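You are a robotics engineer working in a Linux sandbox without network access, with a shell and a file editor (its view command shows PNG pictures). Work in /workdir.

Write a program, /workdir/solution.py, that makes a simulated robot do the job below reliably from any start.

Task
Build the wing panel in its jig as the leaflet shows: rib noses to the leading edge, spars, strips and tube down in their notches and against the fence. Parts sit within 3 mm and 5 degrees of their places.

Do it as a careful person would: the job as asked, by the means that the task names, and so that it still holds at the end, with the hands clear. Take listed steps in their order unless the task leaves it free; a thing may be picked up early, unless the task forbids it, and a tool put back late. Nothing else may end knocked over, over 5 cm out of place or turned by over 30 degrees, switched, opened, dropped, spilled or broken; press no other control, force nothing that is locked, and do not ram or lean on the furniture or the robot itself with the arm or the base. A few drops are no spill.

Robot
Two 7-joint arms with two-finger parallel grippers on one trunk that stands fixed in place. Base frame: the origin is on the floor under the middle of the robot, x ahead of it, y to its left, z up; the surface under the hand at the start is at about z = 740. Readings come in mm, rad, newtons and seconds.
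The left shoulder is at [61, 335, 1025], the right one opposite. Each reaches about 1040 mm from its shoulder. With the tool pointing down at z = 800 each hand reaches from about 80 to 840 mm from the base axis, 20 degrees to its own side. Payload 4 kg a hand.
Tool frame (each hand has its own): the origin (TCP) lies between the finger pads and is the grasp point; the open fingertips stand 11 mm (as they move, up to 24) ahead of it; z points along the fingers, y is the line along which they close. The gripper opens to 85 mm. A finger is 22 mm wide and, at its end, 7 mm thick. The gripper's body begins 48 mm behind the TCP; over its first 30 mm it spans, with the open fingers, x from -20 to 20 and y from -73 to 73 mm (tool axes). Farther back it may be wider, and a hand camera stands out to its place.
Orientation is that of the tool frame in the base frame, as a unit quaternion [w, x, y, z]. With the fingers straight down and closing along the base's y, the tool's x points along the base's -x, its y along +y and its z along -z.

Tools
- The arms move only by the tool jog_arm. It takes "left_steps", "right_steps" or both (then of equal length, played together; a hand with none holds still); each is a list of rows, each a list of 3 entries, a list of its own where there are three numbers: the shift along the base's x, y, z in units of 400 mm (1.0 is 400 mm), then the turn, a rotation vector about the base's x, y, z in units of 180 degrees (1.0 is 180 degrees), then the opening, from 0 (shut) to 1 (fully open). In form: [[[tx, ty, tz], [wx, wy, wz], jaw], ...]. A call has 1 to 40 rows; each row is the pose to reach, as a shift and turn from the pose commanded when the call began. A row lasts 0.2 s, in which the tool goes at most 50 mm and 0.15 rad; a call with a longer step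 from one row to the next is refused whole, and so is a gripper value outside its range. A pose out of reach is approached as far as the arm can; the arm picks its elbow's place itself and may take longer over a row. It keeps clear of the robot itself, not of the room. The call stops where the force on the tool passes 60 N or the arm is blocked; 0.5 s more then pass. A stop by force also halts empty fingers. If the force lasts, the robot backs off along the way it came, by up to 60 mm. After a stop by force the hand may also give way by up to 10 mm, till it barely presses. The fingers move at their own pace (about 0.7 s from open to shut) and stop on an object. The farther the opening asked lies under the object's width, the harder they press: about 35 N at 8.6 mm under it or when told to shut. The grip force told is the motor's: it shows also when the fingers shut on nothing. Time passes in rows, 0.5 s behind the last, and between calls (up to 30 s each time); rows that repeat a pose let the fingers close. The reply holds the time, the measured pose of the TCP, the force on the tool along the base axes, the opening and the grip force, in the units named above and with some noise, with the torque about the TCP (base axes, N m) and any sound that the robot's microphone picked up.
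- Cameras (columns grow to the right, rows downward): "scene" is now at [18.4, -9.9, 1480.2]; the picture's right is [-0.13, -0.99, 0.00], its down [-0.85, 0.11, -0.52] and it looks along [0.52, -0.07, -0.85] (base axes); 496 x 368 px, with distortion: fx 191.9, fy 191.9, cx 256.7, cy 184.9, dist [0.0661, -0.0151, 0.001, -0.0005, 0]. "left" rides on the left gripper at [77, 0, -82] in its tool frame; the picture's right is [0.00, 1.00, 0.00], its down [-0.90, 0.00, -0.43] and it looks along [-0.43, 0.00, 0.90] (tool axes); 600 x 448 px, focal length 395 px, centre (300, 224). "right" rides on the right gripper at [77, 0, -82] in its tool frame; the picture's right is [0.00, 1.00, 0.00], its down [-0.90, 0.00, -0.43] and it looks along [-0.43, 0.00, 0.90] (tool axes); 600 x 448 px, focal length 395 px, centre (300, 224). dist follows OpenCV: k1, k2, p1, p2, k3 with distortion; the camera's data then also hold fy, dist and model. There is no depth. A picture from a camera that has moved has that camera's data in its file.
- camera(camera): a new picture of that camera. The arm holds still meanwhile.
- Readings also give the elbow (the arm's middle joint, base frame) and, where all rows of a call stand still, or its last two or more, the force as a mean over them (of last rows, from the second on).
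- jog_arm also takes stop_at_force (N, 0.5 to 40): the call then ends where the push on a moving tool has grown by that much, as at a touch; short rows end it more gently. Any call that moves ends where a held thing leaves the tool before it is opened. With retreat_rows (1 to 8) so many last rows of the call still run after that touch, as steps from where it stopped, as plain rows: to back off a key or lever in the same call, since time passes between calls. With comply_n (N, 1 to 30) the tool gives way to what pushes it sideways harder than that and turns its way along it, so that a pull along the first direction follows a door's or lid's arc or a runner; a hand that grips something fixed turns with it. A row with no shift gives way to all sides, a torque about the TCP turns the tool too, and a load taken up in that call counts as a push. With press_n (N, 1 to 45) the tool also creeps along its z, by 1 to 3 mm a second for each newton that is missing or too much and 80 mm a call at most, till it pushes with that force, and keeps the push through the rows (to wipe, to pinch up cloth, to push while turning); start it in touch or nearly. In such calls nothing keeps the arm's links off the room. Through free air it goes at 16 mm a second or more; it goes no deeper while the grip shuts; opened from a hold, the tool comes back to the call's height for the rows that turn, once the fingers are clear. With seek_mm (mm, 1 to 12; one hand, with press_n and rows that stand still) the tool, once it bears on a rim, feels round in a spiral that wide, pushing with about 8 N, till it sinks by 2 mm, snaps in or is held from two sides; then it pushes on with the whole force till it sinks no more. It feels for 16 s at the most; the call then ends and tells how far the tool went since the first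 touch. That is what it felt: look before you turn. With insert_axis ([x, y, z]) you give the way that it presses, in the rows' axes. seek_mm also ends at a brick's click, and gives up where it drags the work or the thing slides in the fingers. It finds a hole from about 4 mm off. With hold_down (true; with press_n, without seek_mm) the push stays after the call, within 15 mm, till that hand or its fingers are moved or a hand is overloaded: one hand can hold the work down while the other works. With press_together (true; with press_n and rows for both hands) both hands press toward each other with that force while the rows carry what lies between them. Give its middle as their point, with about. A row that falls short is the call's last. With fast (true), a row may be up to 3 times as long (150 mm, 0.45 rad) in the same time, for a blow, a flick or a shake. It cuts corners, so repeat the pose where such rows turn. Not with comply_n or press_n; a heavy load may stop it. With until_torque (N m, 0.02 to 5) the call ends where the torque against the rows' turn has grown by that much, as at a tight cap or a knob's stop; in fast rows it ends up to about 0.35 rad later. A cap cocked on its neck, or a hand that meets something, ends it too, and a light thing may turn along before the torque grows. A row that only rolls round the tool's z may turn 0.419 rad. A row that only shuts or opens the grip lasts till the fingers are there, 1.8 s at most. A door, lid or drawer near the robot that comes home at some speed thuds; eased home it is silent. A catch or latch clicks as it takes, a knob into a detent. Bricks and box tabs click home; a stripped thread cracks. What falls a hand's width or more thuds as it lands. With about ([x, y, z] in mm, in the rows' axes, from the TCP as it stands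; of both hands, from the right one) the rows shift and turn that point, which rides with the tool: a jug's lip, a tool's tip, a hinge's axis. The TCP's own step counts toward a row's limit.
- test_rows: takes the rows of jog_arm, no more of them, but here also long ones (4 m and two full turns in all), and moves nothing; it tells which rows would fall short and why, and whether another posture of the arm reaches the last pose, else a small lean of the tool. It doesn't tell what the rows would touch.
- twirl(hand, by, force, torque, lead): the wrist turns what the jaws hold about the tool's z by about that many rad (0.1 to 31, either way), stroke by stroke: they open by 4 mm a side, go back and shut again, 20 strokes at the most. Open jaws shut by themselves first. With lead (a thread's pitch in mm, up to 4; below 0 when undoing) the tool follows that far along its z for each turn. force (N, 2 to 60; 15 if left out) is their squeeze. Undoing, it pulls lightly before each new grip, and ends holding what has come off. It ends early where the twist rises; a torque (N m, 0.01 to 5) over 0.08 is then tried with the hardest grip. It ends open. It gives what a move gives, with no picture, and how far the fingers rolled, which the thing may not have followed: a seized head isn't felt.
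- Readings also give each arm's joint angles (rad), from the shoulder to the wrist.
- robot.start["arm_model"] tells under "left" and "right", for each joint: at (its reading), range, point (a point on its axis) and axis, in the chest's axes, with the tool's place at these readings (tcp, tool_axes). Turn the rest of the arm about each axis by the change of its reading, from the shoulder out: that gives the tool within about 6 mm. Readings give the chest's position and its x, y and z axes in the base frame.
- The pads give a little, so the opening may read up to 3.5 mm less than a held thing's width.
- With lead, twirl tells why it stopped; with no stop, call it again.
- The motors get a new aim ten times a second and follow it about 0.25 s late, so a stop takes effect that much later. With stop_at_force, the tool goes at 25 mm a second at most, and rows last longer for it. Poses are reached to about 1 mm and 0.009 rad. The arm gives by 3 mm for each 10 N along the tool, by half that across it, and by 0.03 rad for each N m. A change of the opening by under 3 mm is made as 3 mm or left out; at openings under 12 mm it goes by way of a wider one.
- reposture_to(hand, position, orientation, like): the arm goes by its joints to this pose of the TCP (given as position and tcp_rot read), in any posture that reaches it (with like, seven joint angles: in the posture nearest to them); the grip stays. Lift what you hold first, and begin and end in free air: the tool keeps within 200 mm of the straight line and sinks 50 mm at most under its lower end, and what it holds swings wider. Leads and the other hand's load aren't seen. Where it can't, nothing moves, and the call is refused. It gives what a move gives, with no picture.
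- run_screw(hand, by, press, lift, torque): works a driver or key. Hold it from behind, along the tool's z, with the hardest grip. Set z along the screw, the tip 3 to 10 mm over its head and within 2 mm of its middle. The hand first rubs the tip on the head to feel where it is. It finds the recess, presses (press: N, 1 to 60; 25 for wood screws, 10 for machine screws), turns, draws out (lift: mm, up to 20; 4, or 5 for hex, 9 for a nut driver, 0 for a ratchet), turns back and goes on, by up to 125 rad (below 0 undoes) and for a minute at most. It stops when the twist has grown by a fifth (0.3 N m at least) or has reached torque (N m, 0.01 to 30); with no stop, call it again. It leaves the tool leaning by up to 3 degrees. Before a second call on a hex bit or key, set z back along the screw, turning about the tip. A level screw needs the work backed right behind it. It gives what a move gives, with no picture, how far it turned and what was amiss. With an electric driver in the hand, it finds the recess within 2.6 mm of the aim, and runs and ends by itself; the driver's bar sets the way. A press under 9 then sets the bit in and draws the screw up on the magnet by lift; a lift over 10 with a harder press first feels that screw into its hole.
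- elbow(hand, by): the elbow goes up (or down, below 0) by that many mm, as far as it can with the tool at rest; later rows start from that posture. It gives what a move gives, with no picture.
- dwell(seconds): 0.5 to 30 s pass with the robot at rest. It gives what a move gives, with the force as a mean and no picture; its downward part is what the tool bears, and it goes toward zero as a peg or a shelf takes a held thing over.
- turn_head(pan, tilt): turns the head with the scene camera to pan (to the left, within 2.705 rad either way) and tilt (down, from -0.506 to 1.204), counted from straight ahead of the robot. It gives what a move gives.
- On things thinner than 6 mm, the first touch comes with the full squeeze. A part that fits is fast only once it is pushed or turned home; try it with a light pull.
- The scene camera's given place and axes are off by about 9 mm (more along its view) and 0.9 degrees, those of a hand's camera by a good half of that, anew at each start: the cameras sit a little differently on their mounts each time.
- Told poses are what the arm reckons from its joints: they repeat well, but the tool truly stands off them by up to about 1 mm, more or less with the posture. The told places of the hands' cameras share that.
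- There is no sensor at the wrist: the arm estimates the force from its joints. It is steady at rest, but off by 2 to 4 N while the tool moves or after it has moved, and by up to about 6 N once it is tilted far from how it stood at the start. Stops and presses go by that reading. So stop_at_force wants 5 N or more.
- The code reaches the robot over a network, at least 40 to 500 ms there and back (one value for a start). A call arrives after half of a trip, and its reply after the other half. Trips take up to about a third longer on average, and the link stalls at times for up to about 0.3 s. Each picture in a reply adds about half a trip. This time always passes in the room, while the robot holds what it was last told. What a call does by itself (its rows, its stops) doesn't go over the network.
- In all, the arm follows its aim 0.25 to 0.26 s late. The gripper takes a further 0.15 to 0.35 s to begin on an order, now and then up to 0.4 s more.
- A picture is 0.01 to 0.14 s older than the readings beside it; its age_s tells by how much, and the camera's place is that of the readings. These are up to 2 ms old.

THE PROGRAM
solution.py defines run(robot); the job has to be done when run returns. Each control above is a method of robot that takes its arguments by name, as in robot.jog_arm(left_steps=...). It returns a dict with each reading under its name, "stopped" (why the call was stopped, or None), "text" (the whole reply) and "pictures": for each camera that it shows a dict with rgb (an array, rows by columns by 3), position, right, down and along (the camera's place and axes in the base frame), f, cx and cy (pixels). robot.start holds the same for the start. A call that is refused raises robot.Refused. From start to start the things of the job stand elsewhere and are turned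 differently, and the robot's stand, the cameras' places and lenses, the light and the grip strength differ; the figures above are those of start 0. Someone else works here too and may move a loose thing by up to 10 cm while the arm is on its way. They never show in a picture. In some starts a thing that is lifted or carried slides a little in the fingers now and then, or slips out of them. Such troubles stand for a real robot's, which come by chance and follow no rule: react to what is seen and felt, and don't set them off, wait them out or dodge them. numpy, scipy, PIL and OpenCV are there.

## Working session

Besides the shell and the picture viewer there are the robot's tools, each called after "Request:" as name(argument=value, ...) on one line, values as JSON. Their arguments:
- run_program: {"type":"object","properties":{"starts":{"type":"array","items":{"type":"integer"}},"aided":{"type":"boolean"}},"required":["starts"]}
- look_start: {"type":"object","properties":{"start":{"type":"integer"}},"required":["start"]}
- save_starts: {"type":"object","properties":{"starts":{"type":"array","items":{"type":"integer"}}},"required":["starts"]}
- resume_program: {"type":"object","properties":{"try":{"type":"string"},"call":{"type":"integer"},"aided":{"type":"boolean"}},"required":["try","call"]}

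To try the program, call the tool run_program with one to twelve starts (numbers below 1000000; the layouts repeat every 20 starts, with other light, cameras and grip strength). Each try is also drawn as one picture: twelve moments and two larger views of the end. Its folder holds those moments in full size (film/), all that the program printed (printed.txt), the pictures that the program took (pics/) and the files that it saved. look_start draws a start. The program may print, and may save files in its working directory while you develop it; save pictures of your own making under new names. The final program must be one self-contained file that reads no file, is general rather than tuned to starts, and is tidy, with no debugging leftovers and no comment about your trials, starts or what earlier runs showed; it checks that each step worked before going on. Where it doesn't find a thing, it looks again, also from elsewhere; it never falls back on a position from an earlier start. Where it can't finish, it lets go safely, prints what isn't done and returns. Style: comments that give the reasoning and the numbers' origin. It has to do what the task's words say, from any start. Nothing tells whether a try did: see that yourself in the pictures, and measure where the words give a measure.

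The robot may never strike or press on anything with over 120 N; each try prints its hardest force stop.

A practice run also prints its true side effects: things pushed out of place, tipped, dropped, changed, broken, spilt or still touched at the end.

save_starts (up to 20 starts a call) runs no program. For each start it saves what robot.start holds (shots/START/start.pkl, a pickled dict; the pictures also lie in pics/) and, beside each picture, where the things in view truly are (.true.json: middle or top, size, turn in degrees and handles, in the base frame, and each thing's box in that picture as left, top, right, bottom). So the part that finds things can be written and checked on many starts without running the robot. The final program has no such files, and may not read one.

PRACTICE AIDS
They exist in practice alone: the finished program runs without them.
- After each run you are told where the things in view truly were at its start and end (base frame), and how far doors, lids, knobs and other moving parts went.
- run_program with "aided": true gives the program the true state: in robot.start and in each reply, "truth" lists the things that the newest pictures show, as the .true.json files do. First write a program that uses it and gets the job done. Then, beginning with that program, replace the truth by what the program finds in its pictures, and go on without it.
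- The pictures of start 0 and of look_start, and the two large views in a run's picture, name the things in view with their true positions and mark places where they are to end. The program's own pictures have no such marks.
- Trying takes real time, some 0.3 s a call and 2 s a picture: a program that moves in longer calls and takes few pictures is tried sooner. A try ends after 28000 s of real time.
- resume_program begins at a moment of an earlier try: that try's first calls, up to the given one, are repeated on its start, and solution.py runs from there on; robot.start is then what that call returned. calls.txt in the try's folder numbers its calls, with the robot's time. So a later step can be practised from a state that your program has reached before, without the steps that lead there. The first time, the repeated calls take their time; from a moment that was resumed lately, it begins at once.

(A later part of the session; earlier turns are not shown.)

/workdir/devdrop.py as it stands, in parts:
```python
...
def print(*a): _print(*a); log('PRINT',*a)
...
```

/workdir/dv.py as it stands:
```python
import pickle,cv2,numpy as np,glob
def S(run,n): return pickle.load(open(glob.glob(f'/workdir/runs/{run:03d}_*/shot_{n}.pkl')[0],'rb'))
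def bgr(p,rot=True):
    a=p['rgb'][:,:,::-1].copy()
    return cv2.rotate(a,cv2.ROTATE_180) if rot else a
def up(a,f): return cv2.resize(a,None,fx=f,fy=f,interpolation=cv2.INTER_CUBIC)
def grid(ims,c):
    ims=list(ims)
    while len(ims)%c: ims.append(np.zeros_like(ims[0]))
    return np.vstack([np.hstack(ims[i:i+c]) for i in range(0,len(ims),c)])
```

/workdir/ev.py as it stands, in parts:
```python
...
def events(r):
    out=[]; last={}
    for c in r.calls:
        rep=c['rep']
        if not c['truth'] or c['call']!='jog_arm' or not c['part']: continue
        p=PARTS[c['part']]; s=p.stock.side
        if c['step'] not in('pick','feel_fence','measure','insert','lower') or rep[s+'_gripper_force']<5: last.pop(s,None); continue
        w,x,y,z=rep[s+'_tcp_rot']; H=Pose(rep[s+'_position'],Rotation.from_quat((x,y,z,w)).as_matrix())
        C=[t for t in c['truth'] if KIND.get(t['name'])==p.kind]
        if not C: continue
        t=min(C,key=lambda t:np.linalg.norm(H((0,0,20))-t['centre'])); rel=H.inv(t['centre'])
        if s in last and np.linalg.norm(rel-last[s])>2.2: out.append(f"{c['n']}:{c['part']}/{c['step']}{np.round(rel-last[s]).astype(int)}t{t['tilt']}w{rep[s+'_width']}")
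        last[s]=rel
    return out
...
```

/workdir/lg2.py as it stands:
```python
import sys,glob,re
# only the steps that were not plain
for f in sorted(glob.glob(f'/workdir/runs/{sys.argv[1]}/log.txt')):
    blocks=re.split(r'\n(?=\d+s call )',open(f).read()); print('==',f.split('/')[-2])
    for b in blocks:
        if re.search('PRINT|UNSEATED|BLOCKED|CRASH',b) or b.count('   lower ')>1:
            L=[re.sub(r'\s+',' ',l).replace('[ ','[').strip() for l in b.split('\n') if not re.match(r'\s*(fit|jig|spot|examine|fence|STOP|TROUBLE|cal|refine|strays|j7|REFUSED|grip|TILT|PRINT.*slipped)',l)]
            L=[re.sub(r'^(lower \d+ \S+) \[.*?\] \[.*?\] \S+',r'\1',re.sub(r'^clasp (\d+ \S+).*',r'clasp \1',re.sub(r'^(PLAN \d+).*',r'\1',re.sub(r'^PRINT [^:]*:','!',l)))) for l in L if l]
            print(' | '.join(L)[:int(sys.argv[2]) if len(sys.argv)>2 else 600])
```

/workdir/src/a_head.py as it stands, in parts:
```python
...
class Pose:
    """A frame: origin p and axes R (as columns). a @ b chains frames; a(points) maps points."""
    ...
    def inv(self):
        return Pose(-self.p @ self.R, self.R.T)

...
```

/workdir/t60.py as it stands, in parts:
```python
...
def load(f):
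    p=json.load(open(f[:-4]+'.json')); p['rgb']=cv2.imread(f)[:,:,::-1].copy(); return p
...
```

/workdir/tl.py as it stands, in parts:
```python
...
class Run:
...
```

```bash
cd /workdir; sed -i "s/if not c\['truth'\] or c\['call'\]!='jog_arm' or not c\['part'\]: continue/if not c['truth'] or c['call']!='jog_arm' or c['part'] not in PARTS: continue/" ev.py; python ev.py '024_start7[2379]' 14 | cut -c1-220; for s in 72 73 77; do grep -n -A14 "check$" runs/024_start$s/log.txt | grep -v "fit \|jig " | cut -c1-200 | head -12; done
```

```text
024_start72 end 2468.5 worst 1.0 OK
    PRINT rib 3: it slipped out of the fingers
    PRINT rib 3: it slipped out of the fingers
    PRINT rib 3: the fingers shut to 17.5 mm, not 15.1
        SOUND 334 heard: thud
    PRINT rib 9: it slipped out of the fingers
    PRINT joiner tube: it slipped out of the fingers
    PRINT rear strip: it slipped out of the fingers
024_start73 end 2523.3 worst 1.7 BAD lower spar[-0. -3.  1.]y-0t0
    PRINT lower spar: it slipped out of the fingers
    PRINT rib 2: it slipped out of the fingers
    PRINT rib 2: the fingers shut to 0.0 mm, not 15.1
    PRINT rib 3: the fingers shut to 0.0 mm, not 3.0
    PRINT rib 7: it slipped out of the fingers
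    PRINT rib 7: the fingers shut to 0.0 mm, not 3.0
    PRINT rib 8: it slipped out of the fingers
    PRINT upset: rib 6
024_start77 end 2325.2 worst 1.1 OK
   slides 298:rib 4/measure[0 0 2]t1w3.2
    PRINT lower spar: it slipped out of the fingers
    PRINT rib 2: it slipped out of the fingers
    PRINT rib 9: it slipped out of the fingers
    PRINT rib 9: the fingers shut to 0.0 mm, not 3.0
    PRINT wing tip: it no longer lies where it was
024_start79 end 2181.4 worst 1.6 BAD joiner tube[-136.   -4.  -34.]y5t0 top spar[  0.  -1. -19.]y-0t0 front strip[-125.  273.  -27.]y77t0 rear strip[-32. 273. -23.]y77t0
   slides 623:joiner tube/lower[ 1  0 -4]t11w8.1
    PRINT rib 2: it slipped out of the fingers
    PRINT rib 6: it slipped out of the fingers
    PRINT leading edge: its end did not meet the fence
    PRINT joiner tube: it is held too near a rib's station
    PRINT joiner tube: the fingers cannot get at it
    PRINT joiner tube: the fingers meet something on the way to it
    PRINT joiner tube: the fingers cannot get at it
    PRINT joiner tube: the hands cannot pass it between them
    PRINT Stopped: the joiner tube could not be put in. Not done: joiner tube, wing tip, top spar, front strip, rear strip.
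268:1846s call 748 check
340:2038s call 959 check
263:1846s call 738 check
```

```bash
cd /workdir; for s in 72 73 77; do echo == $s; sed -n '/check$/,/joiner tube$/p' runs/024_start$s/log.txt | grep -v "jig " | cut -c1-180 | head -40; done; python lg2.py '024_start73' 900 | head -4
```

```text
== 72
1846s call 748 check
   fit seated [161] [-0.11  0.   -0.69  0.    0.2   0.  ] [0.82 0.62] T[ 1.  -0.2 -0. ] y-0 t0
   fit seated [161] [-0.11  0.   -0.69  0.    0.2   0.  ] [0.82 0.63] T[ 1.  -0.2 -0. ] y-0 t0
   fit seated [162] [-0.32  0.   -0.41  0.    0.05  0.  ] [0.65 0.56] T[ 1.1 -0.2 -0.3] y-0 t0
   fit seated [162] [-0.32  0.   -0.41  0.    0.05  0.  ] [0.65 0.56] T[ 1.1 -0.2 -0.3] y-0 t0
   fit seated [163] [-0.07  0.   -0.88  0.    0.04  0.  ] [0.67 0.56] T[ 0.7 -0.2  0.2] y-0 t0
   fit seated [163] [-0.07  0.   -0.88  0.    0.04  0.  ] [0.67 0.56] T[ 0.7 -0.2  0.2] y-0 t0
   fit seated [164] [ 0.31  0.   -0.67  0.    0.09  0.  ] [0.78 0.57] T[ 0.2 -0.2 -0. ] y-0 t0
   fit seated [164] [ 0.32  0.   -0.68  0.    0.1   0.  ] [0.78 0.57] T[ 0.2 -0.2 -0. ] y-0 t0
   fit seated [165] [-0.09  0.    0.01  0.    0.04  0.  ] [0.76 0.58] T[ 0.5  0.8 -0.7] y-0 t0
   fit seated [165] [-0.09  0.    0.01  0.    0.04  0.  ] [0.76 0.58] T[ 0.5  0.8 -0.7] y-0 t0
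   fit seated [166] [-0.07  0.   -0.19  0.    0.29  0.  ] [0.75 0.55] T[ 0.3 -0.2 -0.5] y-0 t0
   fit seated [166] [-0.07  0.   -0.19  0.    0.29  0.  ] [0.75 0.54] T[ 0.3 -0.2 -0.5] y-0 t0
   fit seated [167] [-0.21  0.   -0.65  0.    0.15  0.  ] [0.75 0.59] T[ 0.3 -0.2 -0.1] y-0 t0
   fit seated [167] [-0.21  0.   -0.64  0.    0.15  0.  ] [0.75 0.6 ] T[ 0.3 -0.2 -0.1] y-0 t0
   fit seated [168] [ 0.12  0.   -0.08  0.    0.09  0.  ] [0.71 0.63] T[-0.1 -0.2 -0.6] y-0 t0
   fit seated [168] [ 0.12  0.   -0.08  0.    0.09  0.  ] [0.71 0.63] T[-0.1 -0.2 -0.6] y-0 t0
   fit seated [169] [0.17 0.   0.2  0.   0.08 0.  ] [0.75 0.63] T[-0.3  0.8 -0.9] y-0 t0
   fit seated [169] [0.17 0.   0.2  0.   0.08 0.  ] [0.75 0.63] T[-0.3  0.8 -0.9] y-0 t0
1893s call 775 joiner tube
== 73
2038s call 959 check
   fit seated [191] [ 0.36  0.   -0.56  0.    0.04  0.  ] [0.86 0.64] T[ 0.9  0.3 -0.4] y-0 t0
   fit seated [191] [ 0.37  0.   -0.56  0.    0.04  0.  ] [0.86 0.64] T[ 0.9  0.3 -0.4] y-0 t0
   fit seated [192] [ 0.3   0.   -0.17  0.    0.27  0.  ] [0.72 0.57] T[ 0.9  0.3 -0.8] y-0 t0
   fit seated [192] [ 0.3   0.   -0.17  0.    0.27  0.  ] [0.72 0.57] T[ 0.9  0.3 -0.8] y-0 t0
   fit seated [193] [ 0.62  0.   -0.64  0.    0.02  0.  ] [0.68 0.59] T[-0.4  0.3 -0.3] y-0 t0
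   fit seated [193] [ 0.62  0.   -0.67  0.    0.01  0.  ] [0.72 0.59] T[-0.4  0.3 -0.3] y-0 t0
   fit seated [194] [ 0.36  0.   -0.5   0.   -0.25  0.  ] [0.77 0.64] T[-0.1  0.3 -0.5] y-0 t0
   fit seated [194] [ 0.36  0.   -0.51  0.   -0.25  0.  ] [0.78 0.63] T[-0.1  0.3 -0.4] y-0 t0
   fit seated [195] [0.06 0.   0.4  0.   0.21 0.  ] [0.75 0.59] T[ 0.   0.3 -1.4] y-0 t0
   fit seated [195] [0.06 0.   0.4  0.   0.21 0.  ] [0.75 0.59] T[ 0.   0.3 -1.4] y-0 t0
   fit seated [196] [-0.07  0.   -0.28  0.   -0.07  0.  ] [0.76 0.6 ] T[ 0.2  0.3 -0.7] y-0 t0
   fit seated [196] [-0.07  0.   -0.28  0.   -0.07  0.  ] [0.76 0.6 ] T[ 0.2  0.3 -0.7] y-0 t0
   fit seated [197] [ 0.09  0.   -0.44  0.   -0.01  0.  ] [0.81 0.58] T[-0.   0.3 -0.5] y-0 t0
   fit seated [197] [ 0.09  0.   -0.44  0.   -0.01  0.  ] [0.81 0.58] T[-0.   0.3 -0.5] y-0 t0
   fit seated [198] [-0.12  0.    0.28  0.   -0.08  0.  ] [0.73 0.7 ] T[ 0.2  0.3 -1.2] y-0 t0
   fit seated [198] [-0.12  0.    0.28  0.   -0.08  0.  ] [0.73 0.7 ] T[ 0.2  0.3 -1.2] y-0 t0
   fit seated [199] [ 1.73  0.   -6.49  0.    0.05  0.  ] [0.43 0.13] T[-4.6  0.3 14.5] y-0 t1
   fit seated [199] [-2.92  0.    8.37  0.    0.18  0.  ] [0.71 0.69] T[ 0.   0.3 -0.3] y-0 t1
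   UNSEATED rib 6
2071s call 987 rib 6
   strays 200 10 [(0.51, [-4, -39, 18, 1, 0, 4], 'T[ 1.4  0.1 -0.3] y-1 t1'), (0.48, [-12, -359, -3, -86, 0, 7], 'T[-197.4   29.8    8.6] y86 t0')]
   refine 203 0.53 [-3, -39, 17, 0, 0, 0] T[-0.2 -0.4  0.6] y-0 t1
   inspect 1.31 [-3, -39, 17, 0, 1, 0] T[-0.5 -0.4  0.4] y-0 t1
   FIND 1008 [-3, -39, 17, 0, 1, 0] T[-0.5 -0.4  0.4] y-0 t1
   grip right side 0 [-180.    1.   -0.] [13.  0. 23.]
   fit last_look [207] [-0.44 -0.77  0.    0.    0.   -0.03] [0.83 0.73] T[-0.1  0.4  0.4] y-0 t1
    clasp 1015 3.2 [-0.2  0.3 -0. ] [0.1, 1.7, 0.3]
   fit measure [208] [ 0.19  0.    1.2   0.    0.04 -0.  ] [0.56 0.55] T[-1.3 -0.5 -0.8] y-0 t0
   fit measure [209] [ 0.03 -0.64  0.    0.    0.    0.27] [0.86 0.77] T[ 0.1  0.2 -0.6] y-0 t0
   lower 1027 0.48 [ 0.12  0.03  0.48  0.    0.11 -0.16] [-0.8, 0.4, 4.8] 3.2 T[-0.2  0.1 -1.4] y0 t0
   fit seated [210] [0.02 0.   0.4  0.   0.23 0.  ] [0.77 0.59] T[ 0.1  0.3 -1.4] y-0 t0
   fit seated [210] [0.02 0.   0.4  0.   0.23 0.  ] [0.77 0.59] T[ 0.1  0.3 -1.4] y-0 t0
2170s call 1034 joiner tube
== 77
1846s call 738 check
   fit seated [155] [ 0.25  0.   -0.06  0.   -0.06  0.  ] [0.86 0.62] T[ 0.2 -1.  -0.4] y-0 t0
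   fit seated [155] [ 0.25  0.   -0.06  0.   -0.06  0.  ] [0.86 0.62] T[ 0.2 -1.  -0.4] y-0 t0
   fit seated [156] [ 0.39  0.   -0.5   0.    0.03  0.  ] [0.75 0.59] T[-0.1 -1.   0.1] y-0 t0
   fit seated [156] [ 0.4   0.   -0.51  0.    0.03  0.  ] [0.76 0.6 ] T[-0.1 -1.   0.1] y-0 t0
   fit seated [157] [-0.02  0.    0.09  0.    0.15  0.  ] [0.71 0.57] T[ 0.3 -1.  -0.5] y-0 t0
   fit seated [157] [-0.02  0.    0.09  0.    0.16  0.  ] [0.71 0.57] T[ 0.3 -1.  -0.5] y-0 t0
   fit seated [158] [ 0.58  0.   -0.49  0.    0.01  0.  ] [0.8  0.53] T[-0.4 -1.   0.1] y-0 t0
   fit seated [158] [ 0.57  0.   -0.49  0.    0.01  0.  ] [0.81 0.55] T[-0.4 -1.   0.1] y-0 t0
   fit seated [159] [0.45 0.   0.04 0.   0.07 0.  ] [0.8  0.62] T[-0.3 -1.  -0.5] y-0 t0
   fit seated [159] [0.45 0.   0.04 0.   0.07 0.  ] [0.8  0.62] T[-0.3 -1.  -0.5] y-0 t0
   fit seated [160] [ 0.24  0.   -0.75  0.    0.05  0.  ] [0.81 0.59] T[-0.1 -1.   0.3] y-0 t0
   fit seated [160] [ 0.24  0.   -0.75  0.    0.04  0.  ] [0.81 0.59] T[-0.1 -1.   0.3] y-0 t0
   fit seated [161] [ 0.01  0.   -0.29  0.    0.09  0.  ] [0.81 0.59] T[ 0.  -1.  -0.1] y-0 t0
   fit seated [161] [ 0.01  0.   -0.29  0.    0.1   0.  ] [0.81 0.59] T[ 0.  -1.  -0.1] y-0 t0
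   fit seated [162] [-0.12  0.    0.12  0.   -0.07  0.  ] [0.75 0.63] T[ 0.1 -0.  -0.6] y-0 t0
   fit seated [162] [-0.12  0.    0.12  0.   -0.07  0.  ] [0.75 0.63] T[ 0.1 -0.  -0.6] y-0 t0
   fit seated [163] [ 0.33  0.   -0.03  0.    0.07  0.  ] [0.78 0.58] T[-0.4 -0.  -0.4] y-0 t0
   fit seated [163] [ 0.33  0.   -0.03  0.    0.07  0.  ] [0.78 0.58] T[-0.4 -0.  -0.4] y-0 t0
1890s call 766 joiner tube
== 024_start73
128s call 50 lower spar | clasp 62 8.1 | DROP 2 2 2 | FIND 82 [-23, 230, 0, 95, 0, 0] T[0.9 1.1 -0.6] y0 t0 | clasp 88 8.1 | lower 105 -0.36 T[-2. -0.4 -2.6] y0 t0
308s call 141 rib 2 | clasp 153 2.7 | DROP 1 3 3 | inspect 1.22 [57, -327, 12, 9, 0, 88] T[0. -0. 0.2] y170 t90 | FIND 179 [57, -327, 12, 9, 0, 88] T[0. -0. 0.2] y170 t90 | ! the fingers shut to 0.0 mm, not 15.1 | inspect 1.24 [57, -325, 12, 10, 0, 89] T[-0.2 -0. 0.3] y179 t90 | inspect 1.19 [57, -325, 12, 10, 0, 88] T[-0.3 -0.1 0.2] y179 t90 | FIND 229 [67, -408, 3, 4, 0, 0] T[0.2 -1. -0.3] y-0 t0 | clasp 236 2.7 | lower 248 0.77 T[-0.1 0.2 -1.2] y-0 t0
578s call 255 rib 3 | inspect 1.23 [57, -325, 13, 10, 0, 89] T[-0.3 -0.3 0. ] y-167 t90 | FIND 303 [57, -325, 13, 10, 0, 89] T[-0.3 -0.3 0. ] y-167 t90 | clasp 309 15.1 | PLAN 311 | clasp 324 3.2 | PLAN 328 | ! the fingers shut to 0.0 mm, not 3.0 | inspect 1.32 [10, -285, 21, 100, 2, -106] T[-0.4 -0.8 -0.4] y173 t105 | FIND 367 [10, -285, 21, 100, 2, -106] T[-0.4 -0.8 -0.4] y173 t105 | clasp 373 14.9 | PLAN 375 | clasp 387 2.7 | PLAN 391 | clasp 401 3.2 | lower 414 1.09 T[0.5 0.2 -1.6] y-0 t0
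```

```bash
cd /workdir; sed -n '/leading edge$/,/trailing edge$/p;/joiner tube$/,$p' runs/024_start79/log.txt | grep -v "jig \|strays\|refine" | cut -c1-190 | head -75
```

```text
938s call 443 leading edge
   spot 90 leading [(0.45, -52, 362, 77), (0.42, -46, 402, 77), (0.18, 84, 480, 90)]
   examine 91 1.27 [0.78, 1.27, 0.45, 0.73] [-0.72 -1.46  0.    0.    0.    0.28] T[0.8 0.8 0.2] y-0 t0
   grip left side 0 [167. -30.   0.] [ 0. 20. 13.]
   fit last_look [92] [ 0.28  0.    0.    0.    0.   -0.11] [0.81 0.  ] T[0.5 0.8 0.2] y-0 t0
   fit last_look [92] [ 0.25  0.    0.    0.    0.   -0.02] [0.51 0.  ] T[-0.8 -0.8  0.2] y180 t0
    clasp 456 12.0 [-0.  -0.2 -0.5] [2.0, 0.4, 2.6]
    STOP 462 feel_fence the force on the tool changed by as much
   fence 0.36
   fit measure [93] [ 0.   -0.    0.82 -0.51  0.   -0.  ] [0.79 0.71] T[ 1.7  0.8 -1.5] y0 t0
   fit measure [94] [ 1.34  0.    0.   -0.    0.    0.42] [0.57 0.  ] T[-1.5  1.3 -0.4] y-0 t0
    STOP 471 lower the force on the tool changed by as much
   lower 471 16.18 [ 2.51  0.28 16.18  0.39 -0.12 -0.07] [0.4, -0.9, 3.5] 12.0 T[-1.1  0.8 -1.7] y-0 t6
   TROUBLE 477 feel_fence its end did not meet the fence
   TROUBLE 477 insert its end did not meet the fence
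PRINT leading edge: its end did not meet the fence
   spot 95 leading [(0.45, -50, 358, 77), (0.43, -46, 402, 77), (0.14, 82, 480, 90)]
   examine 96 1.12 [0.9, 1.12, 0.46, 0.82] [0.81 1.19 0.   0.   0.   0.11] T[1.7 0.8 0.2] y-0 t0
   FIND 492 [-51, 359, 0, 77, 0, 0] T[1.7 0.8 0.2] y-0 t0
   grip left side 0 [167. -30.   0.] [ 0. 20. 13.]
   fit last_look [97] [0.36 0.   0.   0.   0.   0.02] [0.71 0.  ] T[1.3 0.8 0.2] y-0 t0
   fit last_look [97] [ 0.22 -0.    0.    0.    0.   -0.03] [0.64 0.  ] T[-1.6 -0.8  0.2] y180 t0
    clasp 498 12.0 [ 0.1 -0.  -0.1] [1.2, 0.3, 2.0]
    STOP 504 feel_fence the force on the tool changed by as much
   fence 0.51
   fit measure [98] [-0.   -0.   -0.04 -0.38  0.   -0.  ] [0.8  0.81] T[ 1.4  0.1 -1.1] y-0 t0
   fit measure [99] [ 0.99  0.   -0.    0.   -0.    0.31] [0.61 0.  ] T[-1.6  0.6  0.2] y-0 t0
    STOP 518 lower the force on the tool changed by as much
   lower 518 0.33 [ 0.04 -0.42  0.33 -0.43  0.04 -0.1 ] [1.5, -2.2, 2.3] 12.0 T[-0.9  0.4  0.3] y-0 t0
   fit seated [100] [ 0.   -0.57  0.66  0.1   0.    0.  ] [0.66 0.78] T[ 1.   0.2 -1.3] y-0 t0
   fit seated [100] [ 0.   -0.57  0.66  0.1   0.    0.  ] [0.66 0.78] T[ 1.   0.2 -1.3] y-0 t0
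1104s call 525 trailing edge
1218s call 589 joiner tube
   spot 116 tube [(0.52, -190, 84, 12), (0.01, -170, -108, 3), (0.0, -80, 0, 6)]
   examine 117 1.04 [0.56, 1.04] [-0.04  1.49  0.    0.    0.    1.21] T[-1.5  1.2  0.5] y-0 t0
   grip left side 0 [103.  -0.   0.] [  0. -16.  10.]
   fit last_look [118] [-0.39  0.    0.    0.    0.   -0.38] [0.89 0.38] T[-1.2  1.2  0.5] y0 t0
    clasp 602 8.1 [-0.1  0.3 -0.1] [1.2, -0.2, 3.3]
    STOP 610 feel_fence the force on the tool changed by as much
   fence 0.63
   fit measure [119] [ 0.   -0.    1.04 -0.83  0.    0.  ] [0.54 0.24] T[ 1.8  0.7 -1.5] y-0 t0
   fit measure [120] [ 1.21  0.    0.   -0.   -0.    0.36] [0.64 0.3 ] T[-1.2  1.3 -0.1] y-1 t0
    STOP 623 lower the force on the tool changed by as much
   lower 623 4.27 [ 0.59  0.32  4.27  0.29 -0.49  0.14] [1.0, 0.9, 3.8] 8.1 T[-0.8  0.   3.5] y-0 t11
    STOP 629 feel_fence the force on the tool changed by as much
   TROUBLE 630 feel_fence it is held too near a rib's station
   TROUBLE 630 insert it is held too near a rib's station
PRINT joiner tube: it is held too near a rib's station
   TROUBLE 632 put_back the left arm did not get there: it fell short
   inspect 1.19 [-138, 113, -13, -175, -9, 0] T[ 0.7 -0.6  1.6] y-180 t0
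   FIND 657 [-138, 113, -13, -175, -9, 0] T[ 0.7 -0.6  1.6] y-180 t0
   TROUBLE 657 choose_grip the fingers cannot get at it
   TROUBLE 657 pick the fingers cannot get at it
PRINT joiner tube: the fingers cannot get at it
   spot 128 tube [(0.47, -136, 112, 3), (0.06, -124, 54, 21), (0.04, -170, -108, 3)]
   examine 129 1.23 [0.9, 1.23] [-0.83  0.65  0.    0.    0.    2.03] T[-1.1  0.6  0.5] y-0 t0
   spot 130 tube [(0.35, -136, 112, 6), (0.02, -122, 52, 21), (0.01, -100, 42, 48)]
   examine 131 1.18 [0.85, 1.18] [-0.47  0.9   0.    0.    0.   -0.9 ] T[-1.4  0.4  0.5] y-0 t0
   spot 132 tube [(0.47, -136, 112, 6), (0.05, -124, 54, 21), (0.03, -108, 44, 39)]
   examine 133 1.12 [0.81, 1.12] [-0.7   0.81  0.    0.    0.   -0.82] T[-1.2  0.5  0.5] y-0 t0
   spot 134 tube [(0.35, -136, 114, 6), (0.32, -172, 332, 76), (0.3, -240, 34, 170)]
   examine 135 1.22 [0.58, 1.22] [-0.8  -1.32  0.    0.    0.   -0.92] T[-1.3  0.6  0.5] y-0 t0
   FIND 681 [-137, 113, -12, 5, 0, 0] T[-1.3  0.6  0.5] y-0 t0
   grip left side 0 [95. -0.  0.] [ 0. 24. 10.]
   fit last_look [136] [ 0.02 -0.    0.    0.    0.   -0.49] [0.87 0.59] T[-1.1  0.6  0.5] y0 t0
    STOP 686 clasp the force on the tool changed by as much
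BLOCKED    clasp 687 16.8 [  0.2   0.3 -31.9] [2.1, 1.9, 0.3]
   grip left side 0 [ 95. -16.  -0.] [  0. -16.  13.]
   fit last_look [137] [ 0.03 -0.    0.    0.    0.    0.03] [0.83 0.25] T[-1.1  0.6  0.5] y0 t0
    STOP 693 clasp the force on the tool changed by as much
BLOCKED    clasp 694 17.2 [  8.9  -0.  -31. ] [-0.3, 0.3, 1.1]
   grip right side 90 [-85.  -0.   0.] [ 2. -0.  4.]
   fit last_look [138] [ 0.   -0.    0.48 -0.05  0.   -0.  ] [0.86 0.47] T[-0.6  0.2 -0. ] y156 t0
    STOP 702 clasp the force on the tool changed by as much
BLOCKED    clasp 703 16.8 [  0.6   0.4 -32.3] [2.5, -2.6, 0.8]
```

```bash
cd /workdir; cat t50.py; python t50.py 024_start79 466 478 | cut -c1-220; python t50.py 024_start79 618 636| cut -c1-220; python t50.py 024_start79 683 688 | cut -c1-220
```

```text
import pickle,sys,numpy as np
from scipy.spatial.transform import Rotation
np.set_printoptions(precision=1,suppress=True,linewidth=200)
run,a,b=sys.argv[1],int(sys.argv[2]),int(sys.argv[3])
D=pickle.load(open(f'runs/{run}/data.pkl','rb'))
for c in D['calls']:
    if a<=c['n']<=b:
        kw=c['kw']; rep=c['rep']
        side=kw.get('hand') or ([k[:-6] for k in kw if k.endswith('_steps')] or [kw.get('camera')])[0]
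        if c['call']=='camera': print(c['n'],'camera',side); continue
        rows=kw.get(side+'_steps')
        print(c['n'],c['step'],c['call'],side,len(rows) if rows else np.array(kw['position']),np.array(rows[-1][0])*400 if rows else np.degrees(kw['like']).round(),(np.array(rows[-1][1])*180).round() if rows else '','->',np.array(rep[side+'_position']),np.degrees(rep[side+'_joint angles']).round(),rep[side+'_width'],str(rep.get('stopped'))[:60])
466 measure reposture_to right [ 547.7 -175.9 1027.6] [-40.  43. -86.  94.  42.  59. 134.]  -> [ 547.8 -176.3 1027.7] [-41.  43. -86.  94.  42.  59. 134.] 84.8 None
467 measure jog_arm right 3 [0. 0. 0.] [-0. -0. -0.] -> [ 547.7 -176.3 1027.7] [-41.  43. -86.  94.  42.  59. 134.] 84.8 None
468 camera right
469 camera left
470 lower jog_arm left 3 [56.9 -0.9 -6.9] [ 1.  0. -0.] -> [741.1 -27.3 821.9] [  6.  83. -76.  26.  48.  75.  61.] 12.0 None
471 lower jog_arm left 14 [ -0.    1.  -33.3] [ 0. -0. -0.] -> [740.2 -26.6 803.8] [  6.  84. -75.  27.  48.  74.  62.] 12.0 stopped in row 10 (left hand): the force on the tool changed
472 insert jog_arm left 3 [ 0. -0. 15.] [-0. -0.  0.] -> [741.2 -26.8 819.7] [  6.  83. -75.  26.  47.  75.  62.] 12.0 None
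473 insert jog_arm left 1 [ 0.  0. 23.] [-0.  0. -0.] -> [740.7 -26.7 841.6] [  7.  81. -75.  25.  47.  77.  62.] 12.0 None
474 feel_fence jog_arm left 7 [-174.5   -9.    -0. ] [ 0. -0. -0.] -> [566.1 -35.8 842.5] [ -9.  69. -72.  81.  52.  50.  31.] 12.0 None
475 feel_fence jog_arm left 2 [  0.  -0. -14.] [ 0. -0. -0.] -> [566.5 -35.8 827.7] [ -9.  71. -71.  82.  52.  49.  31.] 12.0 None
476 feel_fence jog_arm left 5 [  0.  -0. -22.] [-0.  0.  0.] -> [566.5 -35.7 805.7] [ -8.  72. -69.  82.  53.  47.  31.] 12.0 None
477 feel_fence jog_arm left 30 [-0. 18. -0.] [-0. -0. -0.] -> [566.8 -17.5 806.3] [-11.  72. -70.  84.  53.  47.  32.] 12.0 None
478 put_back jog_arm left 3 [ 0. -0. 15.] [-0.  0.  0.] -> [566.6 -17.4 821.3] [-11.  71. -71.  83.  52.  48.  32.] 12.0 None
618 lower jog_arm left 2 [-0.8 -1.2 -7. ] [ 1. -0. -0.] -> [655.3  43.3 819.3] [  7.  76. -73.  47.  68.  89.  38.] 8.1 None
619 lower jog_arm left 2 [ 0.1 -0.1  0.3] [ 0. -0. -0.] -> [655.6  42.9 820.3] [  7.  75. -72.  48.  68.  88.  38.] 8.1 None
620 lower jog_arm left 2 [-0.1  0.1 -0.2] [0. 0. 0.] -> [655.4  42.7 819.4] [  7.  76. -72.  47.  67.  88.  38.] 8.1 None
621 lower jog_arm left 2 [0.  0.2 0.2] [ 0. -0. -0.] -> [655.6  42.6 820.4] [  7.  75. -72.  47.  67.  88.  39.] 8.1 None
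622 lower jog_arm left 2 [-0.1  0.2 -0.3] [ 0. -0.  0.] -> [655.6  43.  820.2] [  7.  75. -72.  48.  68.  87.  38.] 8.1 None
623 lower jog_arm left 13 [ -0.    1.5 -31.3] [ 0. -0.  0.] -> [655.9  44.2 802.7] [  7.  76. -71.  49.  68.  86.  37.] 8.1 stopped in row 11 (left hand): the force on the tool changed
624 insert jog_arm left 4 [-0. -0. 15.] [-0. -0.  0.] -> [655.5  44.3 817.9] [  8.  75. -71.  47.  67.  87.  38.] 8.1 None
625 insert jog_arm left 1 [-0.  -0.  22.4] [-0. -0.  0.] -> [655.4  44.1 840.8] [  8.  73. -71.  46.  65.  89.  39.] 8.1 None
626 feel_fence jog_arm left 4 [-89.   -9.   -0.2] [ 0. -0.  0.] -> [566.6  35.  840.4] [  3.  69. -73.  69.  65.  84.  22.] 8.1 None
627 feel_fence jog_arm left 2 [  0.   0. -14.] [-0. -0.  0.] -> [566.1  34.9 826.1] [  3.  70. -72.  70.  65.  82.  22.] 8.1 None
628 feel_fence jog_arm left 5 [  0.   0. -22.] [ 0.  0. -0.] -> [566.   35.1 803.6] [  3.  71. -71.  71.  66.  80.  21.] 8.1 None
629 feel_fence jog_arm left 31 [-0. 18.  0.] [-0. -0.  0.] -> [566.1  52.5 804.9] [  1.  71. -72.  74.  67.  80.  21.] 8.1 stopped in row 31 (left hand): the force on the tool changed
630 feel_fence jog_arm left 3 [ 0.  -2.8 22. ] [-0. -0.  0.] -> [566.2  48.7 826.1] [  1.  69. -72.  72.  65.  82.  22.] 8.1 None
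631 put_back jog_arm left 3 [ 0.  -0.  14.2] [-0. -0. -0.] -> [566.3  49.  840.4] [  1.  68. -73.  72.  64.  83.  23.] 8.1 None
632 put_back jog_arm left 4 [-99.  -28.4  10. ] [-0.  0. 13.] -> [530.3  39.5 844.1] [  1.  66. -73.  78.  63.  81.  13.] 8.1 None
633 let_go jog_arm left 3 [ 0. -0.  0.] [-0.  0.  0.] -> [530.3  38.7 844.4] [  1.  66. -73.  78.  63.  81.  13.] 12.7 None
634 let_go jog_arm left 1 [ 0.  -0.   7.7] [-0.  0.  0.] -> [530.4  39.  851.6] [  1.  65. -73.  77.  62.  82.  13.] 12.7 None
635 find reposture_to right [ 430. -450. 1010.] [-69.  42. -90.  97.  42.  85. -26.]  -> [ 429.8 -449.9 1009.9] [-69.  40. -87.  97.  40.  83. -23.] 84.8 None
636 survey jog_arm left 1 [ 0. -0. 30.] [-0.  0.  0.] -> [530.7  38.9 882.1] [  1.  63. -74.  75.  60.  84.  14.] 12.7 None
683 last_look jog_arm left 2 [0. 0. 0.] [0. 0. 0.] -> [517.8  80.7 796.9] [ -6.  69. -72.  88.  67.  74.   9.] 16.8 None
684 camera left
685 clasp jog_arm left 2 [0. 0. 0.] [ 0.  0. -0.] -> [517.8  80.7 796.9] [ -6.  69. -72.  88.  67.  74.   9.] 16.8 None
686 clasp jog_arm left 7 [  0.   0. -32.] [ 0.  0. -0.] -> [517.9  80.2 770.3] [ -5.  70. -70.  89.  69.  72.   8.] 16.8 stopped in row 7 (left hand): the force on the tool changed 
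687 clasp jog_arm left 6 [ 0.   0.  26.4] [ 0.  0. -0.] -> [517.9  80.2 796.6] [ -5.  68. -71.  88.  66.  73.  10.] 16.8 None
688 pick jog_arm left 2 [ 0.  -0.  55.1] [ 0.  0. -0.] -> [517.9  80.6 851.5] [ -6.  64. -75.  85.  62.  79.  12.] 16.8 None
```

```bash
cd /workdir; ls v pics start0 start0/pics | head -60; grep -il leaflet t*.py m*.py | head; cat start0/pics/000_scene.json | head -40
```

```text
pics:

start0:
pics

start0/pics:
000_left.json
000_left.png
000_right.json
000_right.png
000_scene.json
000_scene.png

v:
a.png
b.png
c.png
sc0.png
sc1.png
t18.py
t54.py
t57.py
t63.py
t64.py
tl.py
{"position": [18.4, -9.9, 1480.2], "right": [-0.1306, -0.9914, 0.0], "down": [-0.8454, 0.1114, -0.5224], "along": [0.5179, -0.0682, -0.8527], "f": 191.9, "cx": 256.7, "cy": 184.9, "fy": 191.9, "dist": [0.0661, -0.0151, 0.001, -0.0005, 0], "model": "radial", "age_s": 0.02}
```

View /workdir/start0/pics/000_scene.png

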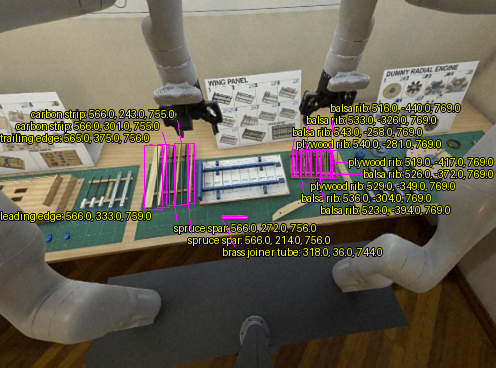

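```bash
cd /workdir; ls runs | head -12; for r in runs/00[1-3]*; do echo $r; ls $r $r/pics | head -30 | tr '\n' ' '; echo; done; cat m1.py | head -40
```

```text
002_start1
003_start0
004_start0
005_start0
006_start0
007_start2
007_start6
008_start14
008_start15
008_start6
009_start0
010_start0
runs/002_start1
runs/002_start1: 
runs/003_start0
runs/003_start0: calls.txt film film.png printed.txt shot_L1060_-170.pkl shot_L1060_-270.pkl shot_L1060_-70.pkl shot_L1060_30.pkl shot_L880_-170.pkl shot_L880_-270.pkl shot_L880_-70.pkl shot_L880_30.pkl shot_L960_-170.pkl shot_L960_-270.pkl shot_L960_-70.pkl shot_L960_30.pkl shot_all.pkl shot_jig.pkl solution.py 
from dv import *
from scipy.spatial.transform import Rotation as Rot
from scipy.optimize import least_squares
from scipy.ndimage import map_coordinates, gaussian_filter1d
np.set_printoptions(precision=3,suppress=True,linewidth=160)
def told(p):
    R=np.array([p['right'],p['down'],p['along']]).T
    u,_,v=np.linalg.svd(R); return np.array(p['position'],float),u@v
def pert(c,R,d): return c+R@d[:3],R@Rot.from_rotvec(d[3:6]).as_matrix()
def proj(p,c,R,P):
    q=(P-c)@R; return p['f']*q[...,:2]/np.maximum(q[...,2:],1)+[p['cx'],p['cy']]
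def samp(img,uv): return map_coordinates(img,[uv[...,1],uv[...,0]],order=1,mode='nearest')
def hidden(c,P,boxes):
    d=c-P; h=np.zeros(len(P),bool)
    for lo,hi in boxes:
        with np.errstate(all='ignore'):
            a=(np.array(lo)-P)/d;b=(np.array(hi)-P)/d
        t0=np.minimum(a,b).max(1);t1=np.maximum(a,b).min(1)
        h|=(t1>np.maximum(t0,0))
    return h
BOX=[((41,-170,-1),(55,170,20)),((-62,-170,-1),(-48,170,20)),((-110,164,-1),(100,180,46))]
for y in (100,-100):
    for a,b in ((17,37),(69,93),(-106,-69)): BOX.append(((a,y-10,-1),(b,y+10,20)))
def planpts():
    P=[];T=[];K=[]
    for k in range(9):
        for x in np.arange(-72,73,3.):
            if min(abs(x-23),abs(x-31))>2: P.append((x,160-40*k,0));T.append((1,0,0));K.append(k)
    for k,x in enumerate((87,75,31,23,-75,-100)):
        for y in np.arange(-155,156,5.):
            if abs((y+20)%40-20)>3: P.append((x,y,0));T.append((0,1,0));K.append(9+k)
    return np.array(P,float),np.array(T,float),np.array(K)
def ridge(p,g,c,R,P,T,L,w):
    uv=proj(p,c,R,P);t=proj(p,c,R,P+T*.1)-uv;t/=np.linalg.norm(t,axis=1)[:,None];n=np.c_[-t[:,1],t[:,0]]
    s=np.arange(-L-10,L+10.01,.25)
    pr=np.mean([samp(g,uv[:,None]+n[:,None]*s[None,:,None]+t[:,None]*k) for k in (-2,-1,0,1,2)],0)
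    out=np.zeros(len(P));st=np.zeros(len(P))
    for sg in np.unique(w):
        m=w==sg
        r=gaussian_filter1d(pr[m],sg*4,axis=1,order=2,truncate=6)[:,39:-39]*(sg*4)**2ls: cannot access 'runs/002_start1/pics': No such file or directory
ls: cannot access 'runs/003_start0/pics': No such file or directory
```

```bash
cd /workdir; python - <<'E'
import pickle,cv2,numpy as np
p=pickle.load(open('runs/003_start0/shot_L960_-70.pkl','rb')); print(type(p), list(p.keys()) if isinstance(p,dict) else len(p))
def rgb(p):
    if 'rgb' in p: return p['rgb']
    for v in p.values():
        if isinstance(v,dict):
            r=rgb(v)
            if r is not None: return r
ims=[np.asarray(rgb(pickle.load(open(f'runs/003_start0/shot_L{z}_{y}.pkl','rb'))))[:,:,::-1] for z,y in((960,-70),(960,-170),(880,-70),(880,-170))]
cv2.imwrite('v/a.png',np.vstack([np.hstack(ims[:2]),np.hstack(ims[2:])]))
E
```

```text
<class 'dict'> ['position', 'right', 'down', 'along', 'f', 'cx', 'cy', 'age_s', 'rgb']
```

View /workdir/v/a.png

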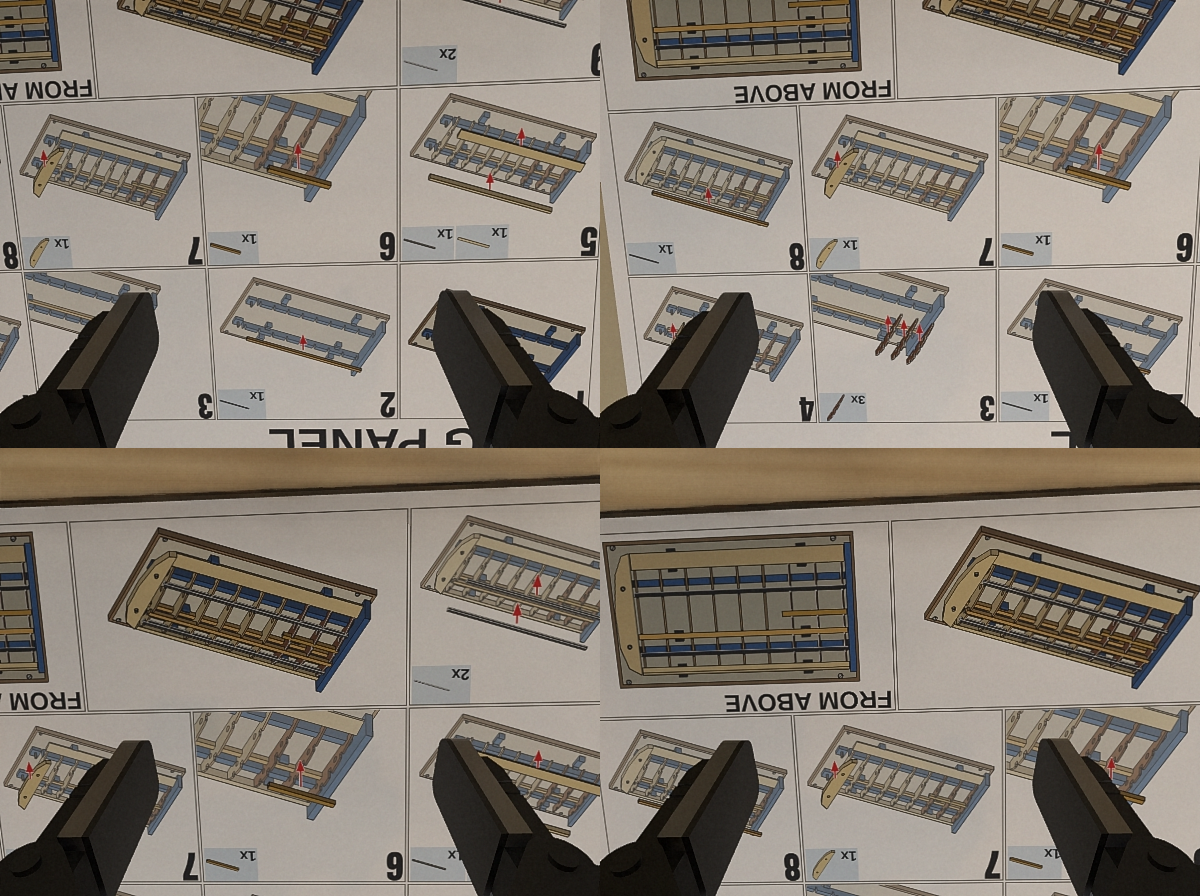

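```bash
cd /workdir; sed -n '/call 255 rib 3/,/FIND 367/p' runs/024_start73/log.txt | grep -v "jig \|strays\|refine\|spot\|examine\|fit inspect" | cut -c1-190 | tail -18; python - <<'E'
from tl import *
r=Run('024_start73'); last=None
for c in r.calls:
    if not c['truth']: continue
    J=Pose(*r.views[20]['jig'])
    T=[t for t in c['truth'] if t['name']=='spruce spar']
    for t in T:
        p=J.inv(t['centre'])
        if abs(p[0]-27)<5 and p[2]<16:
            if last is None or np.abs(p-last).max()>0.5: print(c['n'],c['part'],c['step'],p)
            last=p
E
```

```text
578s call 255 rib 3
   inspect 1.23 [57, -325, 13, 10, 0, 89] T[-0.3 -0.3  0. ] y-167 t90
   FIND 303 [57, -325, 13, 10, 0, 89] T[-0.3 -0.3  0. ] y-167 t90
   grip right side 90 [-170.    0.    1.] [-63.   4.   8.]
   fit last_look [76] [-0.3   0.    0.52  0.   -0.09  0.  ] [0.69 0.6 ] T[ 0.  -0.3 -0.6] y-167 t90
    clasp 309 15.1 [ 0.3 -0.8 -2.8] [-1.2, 1.6, 6.5]
   PLAN 311 [ 0.  0. 28.] [-54. -34.  23.] [ -2.   0. -50.] {'right': 55.0, 'left': 55.0}
   fit last_look [77] [-4.34  1.39  0.    0.   -0.    0.76] [0.48 0.22] T[ 6.4 -0.4 -4.9] y54 t70
    clasp 324 3.2 [ 0.1 -0.   0.2] [1.1, -0.1, -0.3]
   PLAN 328 [-35.  -0.  26.] [-90.  40.   0.] [-90. -36.   0.] {'left': 55.0, 'right': 55.0}
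   REFUSED 328 hand_over reposture_to it found no way there; nothing moved
   fit last_look [78] [-3.75 -1.77 -0.    0.    0.    0.25] [0.64 0.29] T[ 8.6 -0.5 -5.4] y-0 t14
   TROUBLE 339 clasp the fingers shut to 0.0 mm, not 3.0
   TROUBLE 342 hand_over the fingers shut to 0.0 mm, not 3.0
PRINT rib 3: the fingers shut to 0.0 mm, not 3.0
   TROUBLE 343 put_back the left arm did not get there: it fell short
   inspect 1.32 [10, -285, 21, 100, 2, -106] T[-0.4 -0.8 -0.4] y173 t105
   FIND 367 [10, -285, 21, 100, 2, -106] T[-0.4 -0.8 -0.4] y173 t105
105 lower spar lower [25.58  1.11 15.37]
106 lower spar insert [25.58  1.11 13.37]
1015 rib 6 clasp [25.58 -1.89 13.37]
1100 wing tip insert [25.58 -0.89 13.37]
```

```bash
cd /workdir; sed -n 120,215p src/c_solid.py; grep -n "def hand_points" -B22 -A22 src/*.py | cut -d- -f3- | head -70
```

```text
}


def contrast_profiles(view, points, tangents, reach):
    """How fast the colour changes across edges, in quarter pixels out to reach."""
    uv, across, values = view.profiles(points, tangents, reach + 3, view.tone)
    slope = gaussian_filter1d(values, 3.0, axis=1, order=1) * 4
    return uv, across, np.linalg.norm(slope, axis=2)[:, 12:-12]


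def fit_solid(views, solid, pose, doubt, pivot=(0, 0, 0), others=()):
    """Fits a solid's edges to the views, starting from pose. doubt is how far that may be off:
    along the part's axes (mm) and about them at the pivot (degrees); 0 holds that freedom.
    Returns the pose and how clearly its edges show there (0 to 1): those along the part, and
    those across it."""
    doubt, pivot = np.array(doubt, float), Pose(pivot)
    free = np.flatnonzero(doubt)
    start = pose

    def moved(pose, d):
        full = np.zeros(6)
        full[free] = d
        return (pose @ pivot).nudged(full) @ pivot.inv

    def observe(pose, reach):
        """Contrast across each edge, and how many pixels each freedom moves that edge."""
        out = []
        for view in views:
            points, tangents = solid.edges(view, pose, others)
            uv, across, contrast = contrast_profiles(view, pose(points), tangents @ pose.R.T, reach)
            rates = [((view.pixels(moved(pose, 0.01 * d)(points)) - uv) * across).sum(1) * 100
                     for d in np.eye(len(free))]
            out.append((contrast, np.array(rates).T, tangents))
        return [np.concatenate(column) for column in zip(*out)]

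    # First search the whole doubt for the most contrast: sideways and turning, then lengthwise,
    # then in height and pitch, then in roll.
    along, across = solid.long, 1 - solid.long
    for group in 2 * [(across, 5), (along,), (2, 3 + across), (3 + along, across)]:
        if group[0] not in free:
            continue
        which = np.flatnonzero(np.isin(free, group))
        span = doubt[free[which]]
        sway = np.abs(observe(pose, 1)[1][:, which]) * span
        if len(sway) < 12:
            return pose, np.zeros(2)
        rows = np.flatnonzero(sway.sum(1) > 0.3 * sway.sum(1).max())
        rows = rows[::max(1, len(rows) // 120)]
        reach = int(min(sway.sum(1).max(), 80)) + 3
        contrast, rates, _ = observe(pose, reach)
        gain = gaussian_filter1d(np.minimum(contrast[rows], 0.12), 2.0, axis=1)
        gain = np.pad(gain - gain.mean(1, keepdims=True), ((0, 0), (1, 1)))
        trials = np.stack(np.meshgrid(*[np.linspace(-1, 1, 2 * int(np.clip(n, 2, 60)) + 1)
                                        for n in sway.max(0)]), -1).reshape(-1, len(which))
        at = np.rint(4 * ((trials * span) @ rates[rows][:, which].T + reach)).astype(int) + 1
        score = gain[np.arange(len(rows)), np.clip(at, 0, gain.shape[1] - 1)].mean(1)
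        # Among equals the nearer one wins.
        d = np.zeros(len(free))
        d[which] = span * trials[np.argmax(score * (1 - 0.1 * (trials ** 2).mean(1)))]
        pose = moved(pose, d)
    # Then to a fraction of a pixel.
    for reach in (2.5, 1.5):
        contrast, rates, tangents = observe(pose, reach)
        if len(rates) < 12:
            return pose, np.zeros(2)
        offset, strength = peaks(contrast)
        weight = np.clip(strength / 0.05, 0, 1) * (strength > 0.015)
        drift = (start @ pivot).gap(pose @ pivot)[free]
        fit = least_squares(lambda d: np.r_[weight * (rates @ d - offset),
                                            0.4 * (drift + d) / doubt[free]],
                            np.zeros(len(free)), loss="cauchy", f_scale=0.4)
        pose = moved(pose, fit.x)
    found = np.clip(strength / 0.04, 0, 1) * np.exp(-2 * (rates @ fit.x - offset) ** 2)
    lengthwise = np.abs(tangents[:, along]) > 0.7
    return pose, np.array([found[rows].mean() if rows.any() else 0.0
                           for rows in (lengthwise, ~lengthwise)])


def find_ends(view, solid, pose, reach=25):
    """Moves a stick along itself to where its long edges begin and end. Its short end edges alone
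    are easily mistaken for those of the mat."""
    points, tangents = solid.edges(view, pose)
    lines = np.unique(points[np.abs(tangents[:, 1]) > 0.9] * (1, 0, 1), axis=0)
    if not len(lines):
        return pose
    half = round(solid.half)
    ys = np.arange(-half - reach - 10, half + reach + 11)
    points = pose((lines[:, None] + np.outer(ys, (0, 1, 0))).reshape(-1, 3))
    contrast = np.minimum(contrast_profiles(view, points, pose.R[:, 1], 1)[2].max(1), 0.06)
    contrast = np.where(view.sees(points), contrast, 0.03).reshape(len(lines), -1).mean(0)
    beyond = np.abs(ys[reach:-reach]) - half
    score = np.correlate(contrast, -np.sign(beyond) * (np.abs(beyond) <= 10))
    return pose @ Pose((0, score.argmax() - reach, 0))
def fingertip(opening):
    """How far the fingertips stand ahead of the TCP: the linkage swings them forward as they
    shut."""
    return float(np.interp(opening, (0, 17, 30, 51, 70, 85), (21.0, 21.0, 20.3, 17.4, 12.8, 7.8)))


def finger_boxes(opening):
    """Pads, the links behind them and the knuckles, in the tool frame."""
    tip, inner = fingertip(opening), opening / 2
    boxes = []
    for half, thick, back in ((11, 6.5, 0), (9, 13, 8), (19, 45, 37)):
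        boxes.append(((-half, inner, -70), (half, inner + thick, tip - back)))
        boxes.append(((-half, -inner - thick, -70), (half, -inner, tip - back)))
    return boxes


def hand_boxes(opening):
    """The fingers, the gripper's body up to the wrist, and the camera."""
    return finger_boxes(opening) + [((-45, -50, -WRIST), (45, 50, -70)),
                                    ((20, -45, -125), (100, 45, -72))]


src/b_view.py:46:def hand_points(opening):
    """Points that fill the hand's boxes, about 10 mm apart."""
    grids = [np.meshgrid(*[np.linspace(a, b, int((b - a) / 12) + 2) for a, b in zip(*box)])
             for box in hand_boxes(opening)]
    return np.concatenate([np.stack(grid, -1).reshape(-1, 3) for grid in grids])


class View:
    """A picture with its camera's place in the given frame; for a hand camera also the tool's."""

    def __init__(self, picture, frame=Pose(), tool=None, opening=85.0, mount=np.zeros(6),
                 gains=None):
        self.rgb = np.asarray(picture["rgb"], np.float32)
        # Square roots even out the grain between dark and bright places.
        self.tone = np.sqrt(self.rgb / self.rgb.mean((0, 1)) + 0.05)
        u, _, v = np.linalg.svd(np.array([picture[k] for k in ("right", "down", "along")]).T)
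        self.told = frame.inv @ Pose(picture["position"], u @ v)
        self.camera = self.told.nudged(mount)
        self.f = picture["f"]
        # Pixel centres lie half a pixel in from the picture's corner.
        self.centre = np.array([picture["cx"], picture["cy"]]) - 0.5
        self.dist = picture.get("dist")
        self.tool, self.opening, self.gains = tool, opening, gains
```

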